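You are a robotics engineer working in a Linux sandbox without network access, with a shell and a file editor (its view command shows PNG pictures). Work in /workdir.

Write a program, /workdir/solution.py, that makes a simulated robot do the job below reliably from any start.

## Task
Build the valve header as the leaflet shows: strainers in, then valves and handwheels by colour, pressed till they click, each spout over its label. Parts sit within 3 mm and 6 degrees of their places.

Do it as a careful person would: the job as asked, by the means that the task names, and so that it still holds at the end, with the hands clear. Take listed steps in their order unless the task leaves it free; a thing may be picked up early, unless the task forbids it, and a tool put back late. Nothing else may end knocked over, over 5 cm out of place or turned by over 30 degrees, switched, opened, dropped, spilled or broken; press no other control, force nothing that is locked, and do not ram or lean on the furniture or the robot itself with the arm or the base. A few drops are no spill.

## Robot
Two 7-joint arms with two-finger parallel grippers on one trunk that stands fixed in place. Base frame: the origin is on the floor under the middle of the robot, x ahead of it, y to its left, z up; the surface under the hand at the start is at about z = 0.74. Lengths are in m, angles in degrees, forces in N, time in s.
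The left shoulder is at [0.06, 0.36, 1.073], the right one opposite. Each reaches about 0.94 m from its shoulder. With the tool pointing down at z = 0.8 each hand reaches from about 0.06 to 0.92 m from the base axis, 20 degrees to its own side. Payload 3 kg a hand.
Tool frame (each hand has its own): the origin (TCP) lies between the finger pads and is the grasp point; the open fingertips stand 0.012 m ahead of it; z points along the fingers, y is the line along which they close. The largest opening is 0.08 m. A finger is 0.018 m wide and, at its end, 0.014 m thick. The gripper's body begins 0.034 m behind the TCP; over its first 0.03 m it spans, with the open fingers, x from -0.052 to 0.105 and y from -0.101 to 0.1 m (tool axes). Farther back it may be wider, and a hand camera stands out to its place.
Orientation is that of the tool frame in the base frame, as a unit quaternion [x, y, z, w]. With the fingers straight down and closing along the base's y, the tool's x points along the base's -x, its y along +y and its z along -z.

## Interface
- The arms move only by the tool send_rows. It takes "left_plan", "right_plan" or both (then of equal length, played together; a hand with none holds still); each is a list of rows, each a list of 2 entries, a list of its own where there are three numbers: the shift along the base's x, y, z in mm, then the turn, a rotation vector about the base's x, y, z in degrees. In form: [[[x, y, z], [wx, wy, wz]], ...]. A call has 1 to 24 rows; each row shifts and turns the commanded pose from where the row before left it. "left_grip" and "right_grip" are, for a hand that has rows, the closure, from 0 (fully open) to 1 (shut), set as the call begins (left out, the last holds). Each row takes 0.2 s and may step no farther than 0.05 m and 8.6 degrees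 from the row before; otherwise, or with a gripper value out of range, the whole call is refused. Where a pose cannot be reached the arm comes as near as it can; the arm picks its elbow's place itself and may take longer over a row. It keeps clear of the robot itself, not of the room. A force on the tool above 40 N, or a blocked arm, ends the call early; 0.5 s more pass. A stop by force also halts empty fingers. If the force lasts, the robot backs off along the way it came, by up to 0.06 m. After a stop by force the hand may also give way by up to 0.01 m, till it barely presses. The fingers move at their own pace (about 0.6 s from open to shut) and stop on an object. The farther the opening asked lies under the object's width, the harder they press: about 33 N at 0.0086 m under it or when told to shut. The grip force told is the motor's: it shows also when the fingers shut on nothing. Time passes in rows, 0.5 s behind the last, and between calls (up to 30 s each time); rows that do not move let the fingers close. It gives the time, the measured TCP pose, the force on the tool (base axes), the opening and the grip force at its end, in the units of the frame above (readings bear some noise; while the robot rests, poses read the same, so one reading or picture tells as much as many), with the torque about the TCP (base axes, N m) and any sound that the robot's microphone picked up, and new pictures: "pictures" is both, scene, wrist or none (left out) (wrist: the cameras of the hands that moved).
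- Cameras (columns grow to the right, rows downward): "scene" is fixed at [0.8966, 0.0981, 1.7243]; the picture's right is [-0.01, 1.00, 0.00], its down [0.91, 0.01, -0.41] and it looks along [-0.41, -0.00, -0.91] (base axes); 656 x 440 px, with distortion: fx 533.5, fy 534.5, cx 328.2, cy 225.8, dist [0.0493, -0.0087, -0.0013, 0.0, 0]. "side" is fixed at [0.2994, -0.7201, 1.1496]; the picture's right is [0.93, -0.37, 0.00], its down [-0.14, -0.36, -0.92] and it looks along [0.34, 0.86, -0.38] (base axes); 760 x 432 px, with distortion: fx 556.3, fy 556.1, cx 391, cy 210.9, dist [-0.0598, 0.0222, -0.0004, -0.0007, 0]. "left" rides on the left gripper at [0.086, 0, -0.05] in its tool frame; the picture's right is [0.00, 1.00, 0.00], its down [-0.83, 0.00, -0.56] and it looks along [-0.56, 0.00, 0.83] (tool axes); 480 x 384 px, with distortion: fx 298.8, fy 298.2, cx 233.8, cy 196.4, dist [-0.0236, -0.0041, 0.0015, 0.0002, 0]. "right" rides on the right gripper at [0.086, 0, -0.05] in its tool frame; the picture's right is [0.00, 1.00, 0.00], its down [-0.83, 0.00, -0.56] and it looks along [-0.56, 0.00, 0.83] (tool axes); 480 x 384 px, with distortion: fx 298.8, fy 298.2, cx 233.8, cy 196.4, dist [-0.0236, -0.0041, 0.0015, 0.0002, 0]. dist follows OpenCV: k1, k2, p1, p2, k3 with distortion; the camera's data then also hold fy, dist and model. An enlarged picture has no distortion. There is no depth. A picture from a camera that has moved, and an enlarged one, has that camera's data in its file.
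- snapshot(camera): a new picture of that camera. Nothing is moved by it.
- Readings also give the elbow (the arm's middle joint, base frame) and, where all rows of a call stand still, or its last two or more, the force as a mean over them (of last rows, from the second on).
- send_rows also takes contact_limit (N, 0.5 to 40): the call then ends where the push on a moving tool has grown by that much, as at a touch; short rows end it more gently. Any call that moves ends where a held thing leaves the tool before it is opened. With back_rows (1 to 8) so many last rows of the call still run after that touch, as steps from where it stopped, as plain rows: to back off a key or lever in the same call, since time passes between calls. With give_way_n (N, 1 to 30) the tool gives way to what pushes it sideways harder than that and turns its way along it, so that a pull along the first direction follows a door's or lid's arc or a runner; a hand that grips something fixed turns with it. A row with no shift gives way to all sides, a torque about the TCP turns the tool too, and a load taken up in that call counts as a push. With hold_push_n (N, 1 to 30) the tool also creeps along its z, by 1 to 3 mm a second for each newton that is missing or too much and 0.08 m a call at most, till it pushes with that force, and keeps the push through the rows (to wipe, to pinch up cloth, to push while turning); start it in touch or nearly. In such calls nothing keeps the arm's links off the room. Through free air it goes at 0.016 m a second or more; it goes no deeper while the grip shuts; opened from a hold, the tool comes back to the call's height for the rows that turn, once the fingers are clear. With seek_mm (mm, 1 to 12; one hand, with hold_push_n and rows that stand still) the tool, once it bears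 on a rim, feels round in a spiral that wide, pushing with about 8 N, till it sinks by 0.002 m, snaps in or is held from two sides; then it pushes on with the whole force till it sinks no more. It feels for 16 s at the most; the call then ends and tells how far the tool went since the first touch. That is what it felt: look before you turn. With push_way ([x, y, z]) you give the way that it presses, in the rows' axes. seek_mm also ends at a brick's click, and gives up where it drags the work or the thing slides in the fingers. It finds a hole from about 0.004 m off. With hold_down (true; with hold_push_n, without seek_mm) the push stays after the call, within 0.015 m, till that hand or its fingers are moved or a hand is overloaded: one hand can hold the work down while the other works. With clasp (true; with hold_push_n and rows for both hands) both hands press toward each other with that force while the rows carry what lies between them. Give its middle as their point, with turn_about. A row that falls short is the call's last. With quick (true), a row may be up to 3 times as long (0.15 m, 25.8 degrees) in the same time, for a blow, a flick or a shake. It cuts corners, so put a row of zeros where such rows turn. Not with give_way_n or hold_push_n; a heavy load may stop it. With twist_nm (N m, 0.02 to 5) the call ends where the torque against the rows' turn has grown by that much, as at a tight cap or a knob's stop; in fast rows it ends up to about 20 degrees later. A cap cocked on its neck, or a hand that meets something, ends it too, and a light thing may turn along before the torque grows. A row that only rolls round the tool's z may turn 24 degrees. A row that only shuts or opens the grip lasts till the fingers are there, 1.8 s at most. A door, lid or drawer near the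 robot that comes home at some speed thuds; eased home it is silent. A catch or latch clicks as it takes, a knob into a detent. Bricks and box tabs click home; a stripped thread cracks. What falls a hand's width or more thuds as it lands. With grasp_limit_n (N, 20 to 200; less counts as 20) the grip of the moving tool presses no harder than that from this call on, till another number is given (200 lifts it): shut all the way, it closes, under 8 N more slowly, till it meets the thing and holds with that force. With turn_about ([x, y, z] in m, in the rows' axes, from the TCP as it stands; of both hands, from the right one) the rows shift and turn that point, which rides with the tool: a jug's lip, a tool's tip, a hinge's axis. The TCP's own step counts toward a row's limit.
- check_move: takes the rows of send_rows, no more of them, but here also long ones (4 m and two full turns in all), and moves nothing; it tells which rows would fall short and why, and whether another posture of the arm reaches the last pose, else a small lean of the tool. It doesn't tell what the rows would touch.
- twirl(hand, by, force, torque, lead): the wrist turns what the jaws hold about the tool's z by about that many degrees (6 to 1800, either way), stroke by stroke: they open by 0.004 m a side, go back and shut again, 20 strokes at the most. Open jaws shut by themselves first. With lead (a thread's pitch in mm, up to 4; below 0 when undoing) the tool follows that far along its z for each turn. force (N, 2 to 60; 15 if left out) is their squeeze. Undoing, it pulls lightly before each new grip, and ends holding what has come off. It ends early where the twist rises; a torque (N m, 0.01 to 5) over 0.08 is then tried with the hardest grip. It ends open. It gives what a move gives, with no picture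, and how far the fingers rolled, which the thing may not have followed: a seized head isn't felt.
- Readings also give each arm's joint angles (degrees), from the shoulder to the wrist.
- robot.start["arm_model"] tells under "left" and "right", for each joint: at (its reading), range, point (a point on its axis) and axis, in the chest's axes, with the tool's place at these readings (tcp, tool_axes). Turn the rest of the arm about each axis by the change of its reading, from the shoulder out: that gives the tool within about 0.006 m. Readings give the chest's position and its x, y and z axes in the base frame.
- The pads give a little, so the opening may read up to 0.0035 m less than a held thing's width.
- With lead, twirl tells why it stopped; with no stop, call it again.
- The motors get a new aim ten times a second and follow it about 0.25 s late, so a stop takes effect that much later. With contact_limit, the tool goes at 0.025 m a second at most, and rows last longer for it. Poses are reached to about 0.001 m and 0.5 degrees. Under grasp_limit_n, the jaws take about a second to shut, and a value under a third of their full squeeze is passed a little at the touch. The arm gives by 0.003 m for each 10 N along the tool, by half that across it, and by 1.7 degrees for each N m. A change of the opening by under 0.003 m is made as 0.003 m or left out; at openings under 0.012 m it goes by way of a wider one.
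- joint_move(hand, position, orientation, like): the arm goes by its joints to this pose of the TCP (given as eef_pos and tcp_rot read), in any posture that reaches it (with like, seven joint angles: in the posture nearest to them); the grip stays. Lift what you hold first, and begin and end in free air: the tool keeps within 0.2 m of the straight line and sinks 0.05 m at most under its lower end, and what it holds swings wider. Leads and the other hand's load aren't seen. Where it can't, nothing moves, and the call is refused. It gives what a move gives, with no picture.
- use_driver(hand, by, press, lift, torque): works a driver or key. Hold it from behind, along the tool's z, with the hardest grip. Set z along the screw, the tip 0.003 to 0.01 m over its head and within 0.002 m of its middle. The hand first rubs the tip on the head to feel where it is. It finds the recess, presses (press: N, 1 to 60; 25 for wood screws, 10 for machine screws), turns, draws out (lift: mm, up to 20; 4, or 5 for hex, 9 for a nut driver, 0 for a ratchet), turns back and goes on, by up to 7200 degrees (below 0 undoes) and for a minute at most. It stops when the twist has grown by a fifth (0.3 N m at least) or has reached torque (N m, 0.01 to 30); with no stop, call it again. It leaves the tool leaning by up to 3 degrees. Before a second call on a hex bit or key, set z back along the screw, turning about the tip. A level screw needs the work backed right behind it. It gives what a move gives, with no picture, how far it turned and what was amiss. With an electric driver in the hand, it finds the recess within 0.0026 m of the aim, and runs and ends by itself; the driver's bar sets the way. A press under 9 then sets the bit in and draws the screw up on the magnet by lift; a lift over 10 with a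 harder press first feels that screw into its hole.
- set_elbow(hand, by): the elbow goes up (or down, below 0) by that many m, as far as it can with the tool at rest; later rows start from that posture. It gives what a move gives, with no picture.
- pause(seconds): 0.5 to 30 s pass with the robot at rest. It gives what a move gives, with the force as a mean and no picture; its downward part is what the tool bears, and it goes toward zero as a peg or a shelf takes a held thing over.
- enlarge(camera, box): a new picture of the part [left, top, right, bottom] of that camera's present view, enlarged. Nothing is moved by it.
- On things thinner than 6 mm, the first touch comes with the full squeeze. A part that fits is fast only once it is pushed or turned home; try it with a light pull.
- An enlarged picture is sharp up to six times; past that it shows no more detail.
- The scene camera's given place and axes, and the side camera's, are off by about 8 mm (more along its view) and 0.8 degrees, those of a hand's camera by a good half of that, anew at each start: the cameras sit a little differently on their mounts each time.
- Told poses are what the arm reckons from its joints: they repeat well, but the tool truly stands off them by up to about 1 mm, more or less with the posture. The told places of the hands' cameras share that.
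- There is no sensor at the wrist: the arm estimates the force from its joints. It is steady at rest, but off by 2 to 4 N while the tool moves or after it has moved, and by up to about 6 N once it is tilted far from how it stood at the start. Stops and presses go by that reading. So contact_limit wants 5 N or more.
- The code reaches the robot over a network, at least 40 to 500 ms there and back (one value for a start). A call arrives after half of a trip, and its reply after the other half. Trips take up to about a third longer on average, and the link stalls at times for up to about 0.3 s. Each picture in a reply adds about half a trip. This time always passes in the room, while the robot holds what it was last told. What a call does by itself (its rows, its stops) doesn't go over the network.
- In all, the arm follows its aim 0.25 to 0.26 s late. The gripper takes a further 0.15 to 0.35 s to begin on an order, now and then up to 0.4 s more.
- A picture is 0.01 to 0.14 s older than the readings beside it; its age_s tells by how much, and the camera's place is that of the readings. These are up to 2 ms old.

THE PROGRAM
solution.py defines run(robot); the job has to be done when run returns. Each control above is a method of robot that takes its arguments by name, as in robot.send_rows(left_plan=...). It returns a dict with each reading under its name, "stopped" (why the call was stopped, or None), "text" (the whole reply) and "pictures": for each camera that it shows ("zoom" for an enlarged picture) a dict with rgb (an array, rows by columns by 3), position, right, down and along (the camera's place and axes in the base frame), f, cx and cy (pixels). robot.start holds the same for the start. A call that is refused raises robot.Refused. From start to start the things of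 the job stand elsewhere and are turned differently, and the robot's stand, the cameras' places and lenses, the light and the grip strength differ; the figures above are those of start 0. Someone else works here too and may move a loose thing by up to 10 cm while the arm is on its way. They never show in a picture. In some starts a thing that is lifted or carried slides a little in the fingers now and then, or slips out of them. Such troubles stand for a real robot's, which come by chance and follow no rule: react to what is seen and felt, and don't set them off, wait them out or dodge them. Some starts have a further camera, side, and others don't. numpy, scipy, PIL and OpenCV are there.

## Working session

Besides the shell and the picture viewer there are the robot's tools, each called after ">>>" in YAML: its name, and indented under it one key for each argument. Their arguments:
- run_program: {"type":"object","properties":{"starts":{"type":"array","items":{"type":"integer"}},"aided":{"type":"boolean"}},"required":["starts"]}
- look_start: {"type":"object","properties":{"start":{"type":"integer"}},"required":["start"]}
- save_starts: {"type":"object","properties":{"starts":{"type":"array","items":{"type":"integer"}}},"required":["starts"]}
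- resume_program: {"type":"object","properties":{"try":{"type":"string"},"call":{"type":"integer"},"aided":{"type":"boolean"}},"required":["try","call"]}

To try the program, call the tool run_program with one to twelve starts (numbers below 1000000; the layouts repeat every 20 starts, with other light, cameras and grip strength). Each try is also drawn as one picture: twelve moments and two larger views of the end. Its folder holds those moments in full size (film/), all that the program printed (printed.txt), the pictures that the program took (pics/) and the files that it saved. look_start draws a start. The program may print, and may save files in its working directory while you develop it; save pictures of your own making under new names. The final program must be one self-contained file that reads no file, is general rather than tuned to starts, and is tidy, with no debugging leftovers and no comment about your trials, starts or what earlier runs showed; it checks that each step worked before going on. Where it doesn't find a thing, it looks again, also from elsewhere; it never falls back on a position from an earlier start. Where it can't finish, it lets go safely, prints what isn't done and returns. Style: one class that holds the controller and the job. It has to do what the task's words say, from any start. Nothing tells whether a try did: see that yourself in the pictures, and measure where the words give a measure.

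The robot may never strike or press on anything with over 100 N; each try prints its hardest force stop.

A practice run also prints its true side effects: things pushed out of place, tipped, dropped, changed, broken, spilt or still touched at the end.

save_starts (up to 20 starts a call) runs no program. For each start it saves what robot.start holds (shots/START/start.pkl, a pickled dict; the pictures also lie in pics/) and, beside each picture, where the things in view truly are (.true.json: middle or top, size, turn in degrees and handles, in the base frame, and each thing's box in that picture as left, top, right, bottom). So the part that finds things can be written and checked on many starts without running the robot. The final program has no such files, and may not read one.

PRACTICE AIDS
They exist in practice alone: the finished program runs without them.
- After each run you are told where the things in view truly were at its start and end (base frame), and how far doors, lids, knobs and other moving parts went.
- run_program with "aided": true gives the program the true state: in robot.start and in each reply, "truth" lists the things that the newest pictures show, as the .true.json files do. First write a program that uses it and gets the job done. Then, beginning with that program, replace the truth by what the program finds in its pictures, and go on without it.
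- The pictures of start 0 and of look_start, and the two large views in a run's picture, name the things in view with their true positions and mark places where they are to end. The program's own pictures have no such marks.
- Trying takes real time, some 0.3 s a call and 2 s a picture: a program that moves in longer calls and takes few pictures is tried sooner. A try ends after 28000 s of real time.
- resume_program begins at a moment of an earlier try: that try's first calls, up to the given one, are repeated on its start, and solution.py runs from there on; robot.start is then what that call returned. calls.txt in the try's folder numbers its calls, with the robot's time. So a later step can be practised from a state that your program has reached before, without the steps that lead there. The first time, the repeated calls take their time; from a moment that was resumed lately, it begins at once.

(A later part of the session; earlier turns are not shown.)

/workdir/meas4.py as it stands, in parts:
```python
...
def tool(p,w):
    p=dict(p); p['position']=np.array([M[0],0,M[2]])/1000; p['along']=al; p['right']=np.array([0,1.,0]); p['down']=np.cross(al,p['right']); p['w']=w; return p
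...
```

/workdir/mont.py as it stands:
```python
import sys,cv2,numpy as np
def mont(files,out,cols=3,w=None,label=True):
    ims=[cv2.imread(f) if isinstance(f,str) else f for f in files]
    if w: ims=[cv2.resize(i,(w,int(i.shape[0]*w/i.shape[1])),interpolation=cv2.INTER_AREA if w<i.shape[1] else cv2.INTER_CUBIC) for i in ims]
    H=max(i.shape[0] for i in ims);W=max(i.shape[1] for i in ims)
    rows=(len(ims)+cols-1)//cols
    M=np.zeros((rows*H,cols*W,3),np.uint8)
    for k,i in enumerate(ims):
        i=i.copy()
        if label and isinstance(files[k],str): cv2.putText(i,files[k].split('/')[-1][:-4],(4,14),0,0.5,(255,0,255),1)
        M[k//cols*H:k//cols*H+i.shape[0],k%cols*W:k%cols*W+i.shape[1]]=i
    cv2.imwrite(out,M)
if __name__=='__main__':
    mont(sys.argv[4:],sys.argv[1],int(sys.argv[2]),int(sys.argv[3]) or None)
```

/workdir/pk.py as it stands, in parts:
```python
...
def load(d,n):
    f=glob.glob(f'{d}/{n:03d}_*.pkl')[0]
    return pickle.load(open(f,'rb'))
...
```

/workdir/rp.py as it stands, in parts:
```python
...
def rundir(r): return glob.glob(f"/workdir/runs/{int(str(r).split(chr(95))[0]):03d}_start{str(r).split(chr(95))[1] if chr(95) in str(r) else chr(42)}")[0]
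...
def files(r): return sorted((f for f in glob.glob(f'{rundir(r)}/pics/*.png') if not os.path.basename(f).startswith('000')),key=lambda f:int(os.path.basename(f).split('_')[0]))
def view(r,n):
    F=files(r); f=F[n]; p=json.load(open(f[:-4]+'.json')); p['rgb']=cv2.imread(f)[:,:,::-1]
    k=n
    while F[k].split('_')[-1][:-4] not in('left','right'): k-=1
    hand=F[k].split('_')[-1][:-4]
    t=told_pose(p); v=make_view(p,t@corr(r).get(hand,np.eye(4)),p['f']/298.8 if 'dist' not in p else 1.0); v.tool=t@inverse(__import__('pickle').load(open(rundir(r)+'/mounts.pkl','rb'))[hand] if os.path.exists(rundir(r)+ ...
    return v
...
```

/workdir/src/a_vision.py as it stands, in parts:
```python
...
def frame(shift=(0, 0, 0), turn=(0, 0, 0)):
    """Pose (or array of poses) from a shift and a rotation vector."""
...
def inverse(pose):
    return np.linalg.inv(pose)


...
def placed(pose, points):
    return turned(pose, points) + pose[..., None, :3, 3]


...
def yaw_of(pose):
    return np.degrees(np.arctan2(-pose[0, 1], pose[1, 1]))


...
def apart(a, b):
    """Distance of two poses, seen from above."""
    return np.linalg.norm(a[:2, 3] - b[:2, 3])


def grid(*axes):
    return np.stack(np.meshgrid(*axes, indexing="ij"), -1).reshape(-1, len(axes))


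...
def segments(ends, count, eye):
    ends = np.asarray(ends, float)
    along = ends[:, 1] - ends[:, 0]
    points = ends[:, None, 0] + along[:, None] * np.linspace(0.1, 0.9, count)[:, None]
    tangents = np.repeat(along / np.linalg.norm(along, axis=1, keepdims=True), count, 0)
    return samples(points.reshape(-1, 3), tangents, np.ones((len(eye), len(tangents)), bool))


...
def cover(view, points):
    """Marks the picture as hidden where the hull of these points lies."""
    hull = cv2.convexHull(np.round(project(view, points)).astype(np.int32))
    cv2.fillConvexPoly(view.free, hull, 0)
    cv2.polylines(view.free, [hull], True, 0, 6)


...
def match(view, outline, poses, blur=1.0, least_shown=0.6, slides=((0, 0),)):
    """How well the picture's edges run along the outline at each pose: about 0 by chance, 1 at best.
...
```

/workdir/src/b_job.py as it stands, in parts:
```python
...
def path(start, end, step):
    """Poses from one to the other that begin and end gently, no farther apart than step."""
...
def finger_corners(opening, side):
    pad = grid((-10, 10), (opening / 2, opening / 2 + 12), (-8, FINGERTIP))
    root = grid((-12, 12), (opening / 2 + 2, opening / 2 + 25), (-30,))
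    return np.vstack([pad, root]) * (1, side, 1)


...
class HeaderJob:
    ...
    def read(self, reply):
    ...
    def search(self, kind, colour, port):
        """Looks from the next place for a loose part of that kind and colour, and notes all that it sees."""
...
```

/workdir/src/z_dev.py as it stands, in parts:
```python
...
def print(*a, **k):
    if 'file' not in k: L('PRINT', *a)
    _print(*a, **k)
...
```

View /workdir/tmp/a.jpg

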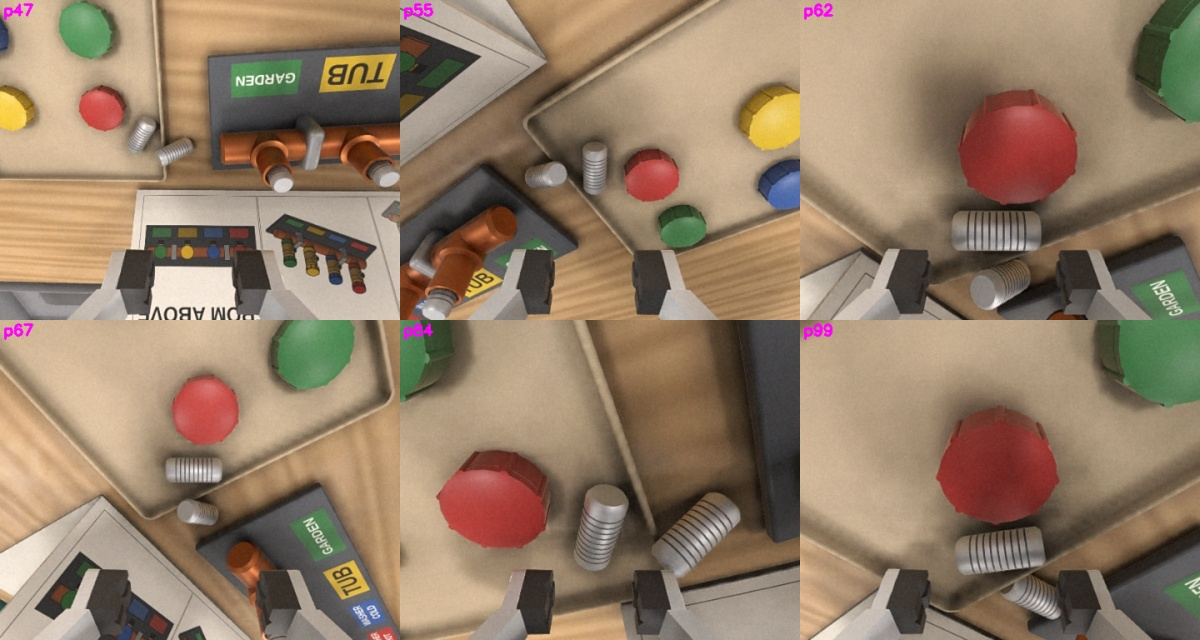

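```bash
cd /workdir && python3 - <<'E'
import json,glob,collections
c=collections.Counter()
for f in glob.glob('shots/*/*scene*.true.json')+glob.glob('shots/*/pics/*scene*.true.json'):
    d=json.load(open(f)); d=d if isinstance(d,list) else d.get('things',d)
    for t in d:
        if 'tray' in t['name']: c[t['name'],tuple(round(x,3) for x in t['size'])]+=1
print(c.most_common(12))
E
for s in 46 59 45; do grep -m1 -A2 "search strainer" runs/026_start$s/log.txt | tail -1 | cut -c1-40;  grep -m1 -A4 "search valve" runs/026_start$s/log.txt | grep -m1 confirm | cut -c1-40; done; python3 - <<'E'
import sys; sys.path.insert(0,'/workdir')
from rp import *
ims=[]
for r in ('26_46','26_59','26_45'):
    L=open(rundir(r)+'/log.txt').read().split('\n')
    for key in ('search strainer','search valve'):
        i=[k for k,l in enumerate(L) if key in l][0]; n=int(re.search(r'p(-?\d+)',L[i])[1])+1
        ims.append(cv2.imread(files(r)[n]))
mont(ims[::2]+ims[1::2],'tmp/a.jpg',3,400)
E
```

```text
[(('valve tray', (0.2, 0.19, 0.014)), 60), (('handwheel tray', (0.2, 0.19, 0.014)), 60)]
[17 p6]   confirm 0 wheel yellow 0.84 62
[190 p59]   confirm 0 valve green 0.70 5
[17 p6]   confirm 0 wheel yellow 0.82 65
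[169 p54]   confirm 0 valve green 0.66 6
[17 p6]   confirm 0 wheel yellow 0.84 67
[166 p53]   confirm 0 valve blue 0.73 62
```

View /workdir/tmp/a.jpg

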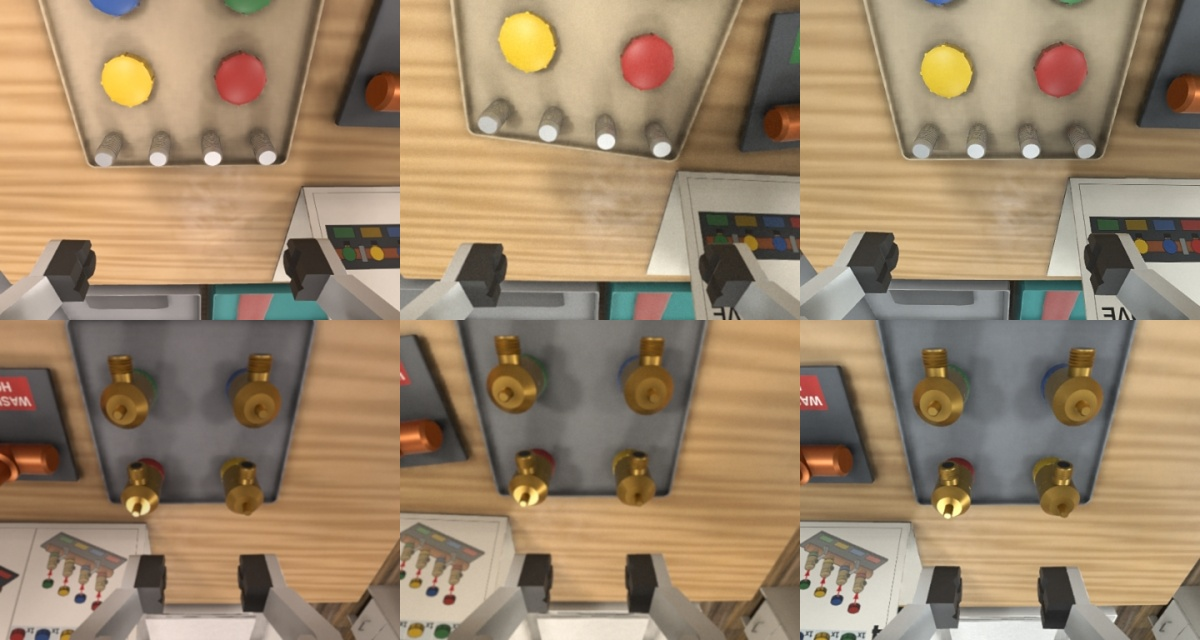

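```bash
cd /workdir && sed -n 318,345p src/a_vision.py; ls shots/3 shots/3/pics 2>/dev/null | head -20; cat > tmp/t10.py <<'E'
from rp import *
import time
TR=np.array((190.,200.))
def mk(insets):
    corners=np.array([(-1,-1),(1,-1),(1,1),(-1,1)])
    edges=[[(x,y,14.0) for x,y in (corners*(TR/2-i))[[k-1,k]]] for k in range(4) for i in insets]
    return lambda eye: segments(edges,16,eye)
def truth(s):
    f=glob.glob(f'shots/{s%20}/**/*scene*.true.json',recursive=True)[0]; d=json.load(open(f)); d=d if isinstance(d,list) else d['things']
    return [frame(np.array(t['centre'])*(1000,1000,0)+(0,0,740),(0,0,t['yaw']+90)) for t in d if 'tray' in t['name']]
for d in sorted(glob.glob('runs/02[67]*')):
    r=d.split('/')[1].replace('start',''); s=int(r.split('_')[1])
    L=open(d+'/log.txt').read().split('\n')
    for key in ('search strainer','search valve'):
        i=[k for k,l in enumerate(L) if key in l][0]; n=int(re.search(r'p(-?\d+)',L[i])[1])+1
        v=view(r,n)
        for side in (-1,1): cover(v,placed(v.tool,finger_corners(60,side)))
        out=''
        for ins in ((0,),(0,3)):
            t0=time.time(); o=mk(ins)
            x,y,yaw=grid(np.arange(-120,121,4),np.arange(-120,121,4),np.arange(-16,17,2.0)).T
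            poses=frame(np.c_[x,y,0*x]+(*v.tool[:2,3],740),np.outer(yaw,(0,0,1)))
            b=poses[match(v,mk((1.5,)),poses,2.0,0.6).argmax()]
            x,y,yaw=grid(np.arange(-5,5.1,1),np.arange(-5,5.1,1),np.arange(-2,2.1,.5)).T
            poses=b@frame(np.c_[x,y,0*x],np.outer(yaw,(0,0,1)))
            sc=match(v,o,poses,0.6,0.6); p=poses[sc.argmax()]
            T=min(truth(s),key=lambda T:apart(T,p)); e=inverse(T)@p
            out+=f' | {sc.max():.2f} {e[0,3]:5.1f} {e[1,3]:5.1f} {yaw_of(e):5.1f} t{time.time()-t0:.1f}'
        print(r,key[7:10],out)
E
PYTHONPATH=$PYTHONPATH:. python3 tmp/t10.py
```

```text
# ---------------------------------------------------------------- matching outlines to edges

def drawn(view, outline, poses):
    """The outline at each pose: its samples, their pixels and their directions in the picture."""
    in_camera = inverse(view.pose) @ poses
    out = outline(inverse(in_camera)[:, :3, 3])
    in_camera = in_camera.astype(np.float32)
    points = placed(in_camera, out[..., :3])
    pixels = to_pixels(view, points)
    along = to_pixels(view, points + 0.2 * turned(in_camera, out[..., 3:6])) - pixels
    return out, pixels, along / (np.linalg.norm(along, axis=-1, keepdims=True) + 1e-9)


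def match(view, outline, poses, blur=1.0, least_shown=0.6, slides=((0, 0),)):
    """How well the picture's edges run along the outline at each pose: about 0 by chance, 1 at best.
    With slides (pixels), each pose gets one score for each of them."""
    if blur not in view.fields:
        tensor = cv2.GaussianBlur(view.tensor, (0, 0), 0.6)
        field = tensor[..., :2] / (tensor[..., 2:] + (2.2 * view.noise) ** 2)
        view.fields[blur] = cv2.GaussianBlur(field, (0, 0), blur)
    scores = []
    for batch in np.array_split(poses, len(poses) * len(slides) // 1500 + 1):
        out, pixels, along = drawn(view, outline, batch)
        cosine, sine = along[..., 1] ** 2 - along[..., 0] ** 2, -2 * along.prod(-1)
        row, column, shown = pixel_index(view, pixels + np.asarray(slides)[:, None, None])
        field, used = view.fields[blur][row, column], out[..., 6] * shown
shots/3:
pics
start.pkl

shots/3/pics:
000_left.json
000_left.png
000_left.true.json
000_right.json
000_right.png
000_right.true.json
000_scene.json
000_scene.png
000_scene.true.json
000_side.json
000_side.png
000_side.true.json
026_40 str  | 0.86  -2.2  -0.8  -0.0 t0.7 | 0.84  -0.2  -0.8  -0.0 t0.8
026_40 val  | 0.63  -0.7   0.2  -0.0 t0.8 | 0.68  -0.7   0.2  -0.0 t0.8
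026_41 str  | 0.88  -2.1   0.3  -0.0 t0.8 | 0.88  -1.1  -0.7  -0.0 t0.8
026_41 val  | 0.69  -1.3  -0.2   0.5 t0.7 | 0.73  -1.3  -0.2  -0.0 t0.8
026_42 str  | 0.84  -2.3  -0.3   0.5 t0.7 | 0.86  -1.3  -0.3  -0.0 t0.8
026_42 val  | 0.57  -1.6  -0.1   2.0 t0.8 | 0.63  -0.6  -0.1  -0.0 t0.8
026_43 str  | 0.88  -3.6  -0.1   0.5 t0.8 | 0.87  -1.6   0.9  -0.0 t0.7
026_43 val  | 0.64  -2.2   3.7   0.5 t0.7 | 0.66  -1.2  -0.3  -0.0 t0.7
026_45 str  | 0.93  -4.5   0.2  -0.0 t0.7 | 0.92  -3.5   0.2  -0.0 t0.8
026_45 val  | 0.69  -2.7  -2.6  -0.0 t0.7 | 0.71  -1.7  -0.6  -0.5 t0.7
026_46 str  | 0.89  -3.6  -0.9  -0.0 t0.7 | 0.88  -1.6   0.1  -0.5 t0.8
026_46 val  | 0.61  -4.1   3.2   1.0 t0.7 | 0.67  -1.1   0.2   1.0 t0.8
026_47 str  | 0.87  -1.8   0.1  -0.0 t0.8 | 0.84  -0.8   0.1  -0.0 t0.8
026_47 val  | 0.65  -0.9   0.3  -1.5 t0.7 | 0.70  -0.9   0.3   1.0 t0.8
026_53 str  | 0.80  -2.1  -1.2   0.5 t0.7 | 0.82  -1.1  -0.2  -0.5 t0.7
026_53 val  | 0.68   1.0   0.3  -0.0 t0.7 | 0.74   0.0   0.3  -0.0 t0.8
026_58 str  | 0.91  -2.9  -0.5   0.5 t0.7 | 0.90  -0.9  -0.5   0.5 t0.7
026_58 val  | 0.65   9.7   0.5  -0.0 t0.7 | 0.72  10.7   0.5  -0.0 t0.7
026_59 str  | 0.87  -2.5   0.5  -0.5 t0.7 | 0.85  -1.5   0.5  -0.5 t0.7
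026_59 val  | 0.71   8.8   1.7  -2.0 t0.8 | 0.72   9.8  -0.3  -0.5 t0.7
027_48 str  | 0.91  -1.8   0.1  -0.5 t0.7 | 0.88  -0.8   0.1   0.0 t0.8
027_48 val  | 0.63  -4.3  -4.0  -0.0 t0.7 | 0.65  -3.3  -1.0   0.5 t0.8
027_49 str  | 0.91  -2.0   0.4  -0.5 t0.7 | 0.90   2.0   0.4  -0.0 t0.8
027_49 val  | 0.57  -1.8   3.4  -0.5 t0.7 | 0.66  -0.8   0.4  -0.0 t0.7
027_51 str  | 0.93  -2.5   0.6   0.5 t0.8 | 0.91  -0.5   0.6   0.5 t0.8
027_51 val  | 0.61  -3.8  -4.1  -0.0 t0.7 | 0.64  -3.8  -1.1   0.5 t0.7
027_54 str  | 0.88  -3.8   1.1   0.5 t0.8 | 0.87  -1.8   1.1   0.5 t0.8
027_54 val  | 0.66   9.4   1.2  -0.0 t0.8 | 0.71   9.4   1.2  -0.0 t0.8
027_62 str  | 0.79  -4.2   0.6  -0.5 t0.7 | 0.81  -2.2   0.6  -0.0 t0.8
027_62 val  | 0.65  -1.9  -1.1  -0.0 t0.7 | 0.72   1.1  -1.1  -0.0 t0.8
027_79 str  | 0.85  -2.6  -0.0  -0.0 t0.7 | 0.86  -1.6  -0.0  -0.0 t0.8
027_79 val  | 0.61  -4.2   2.8  -0.0 t0.7 | 0.68  -0.2  -0.2   0.5 t0.8
```

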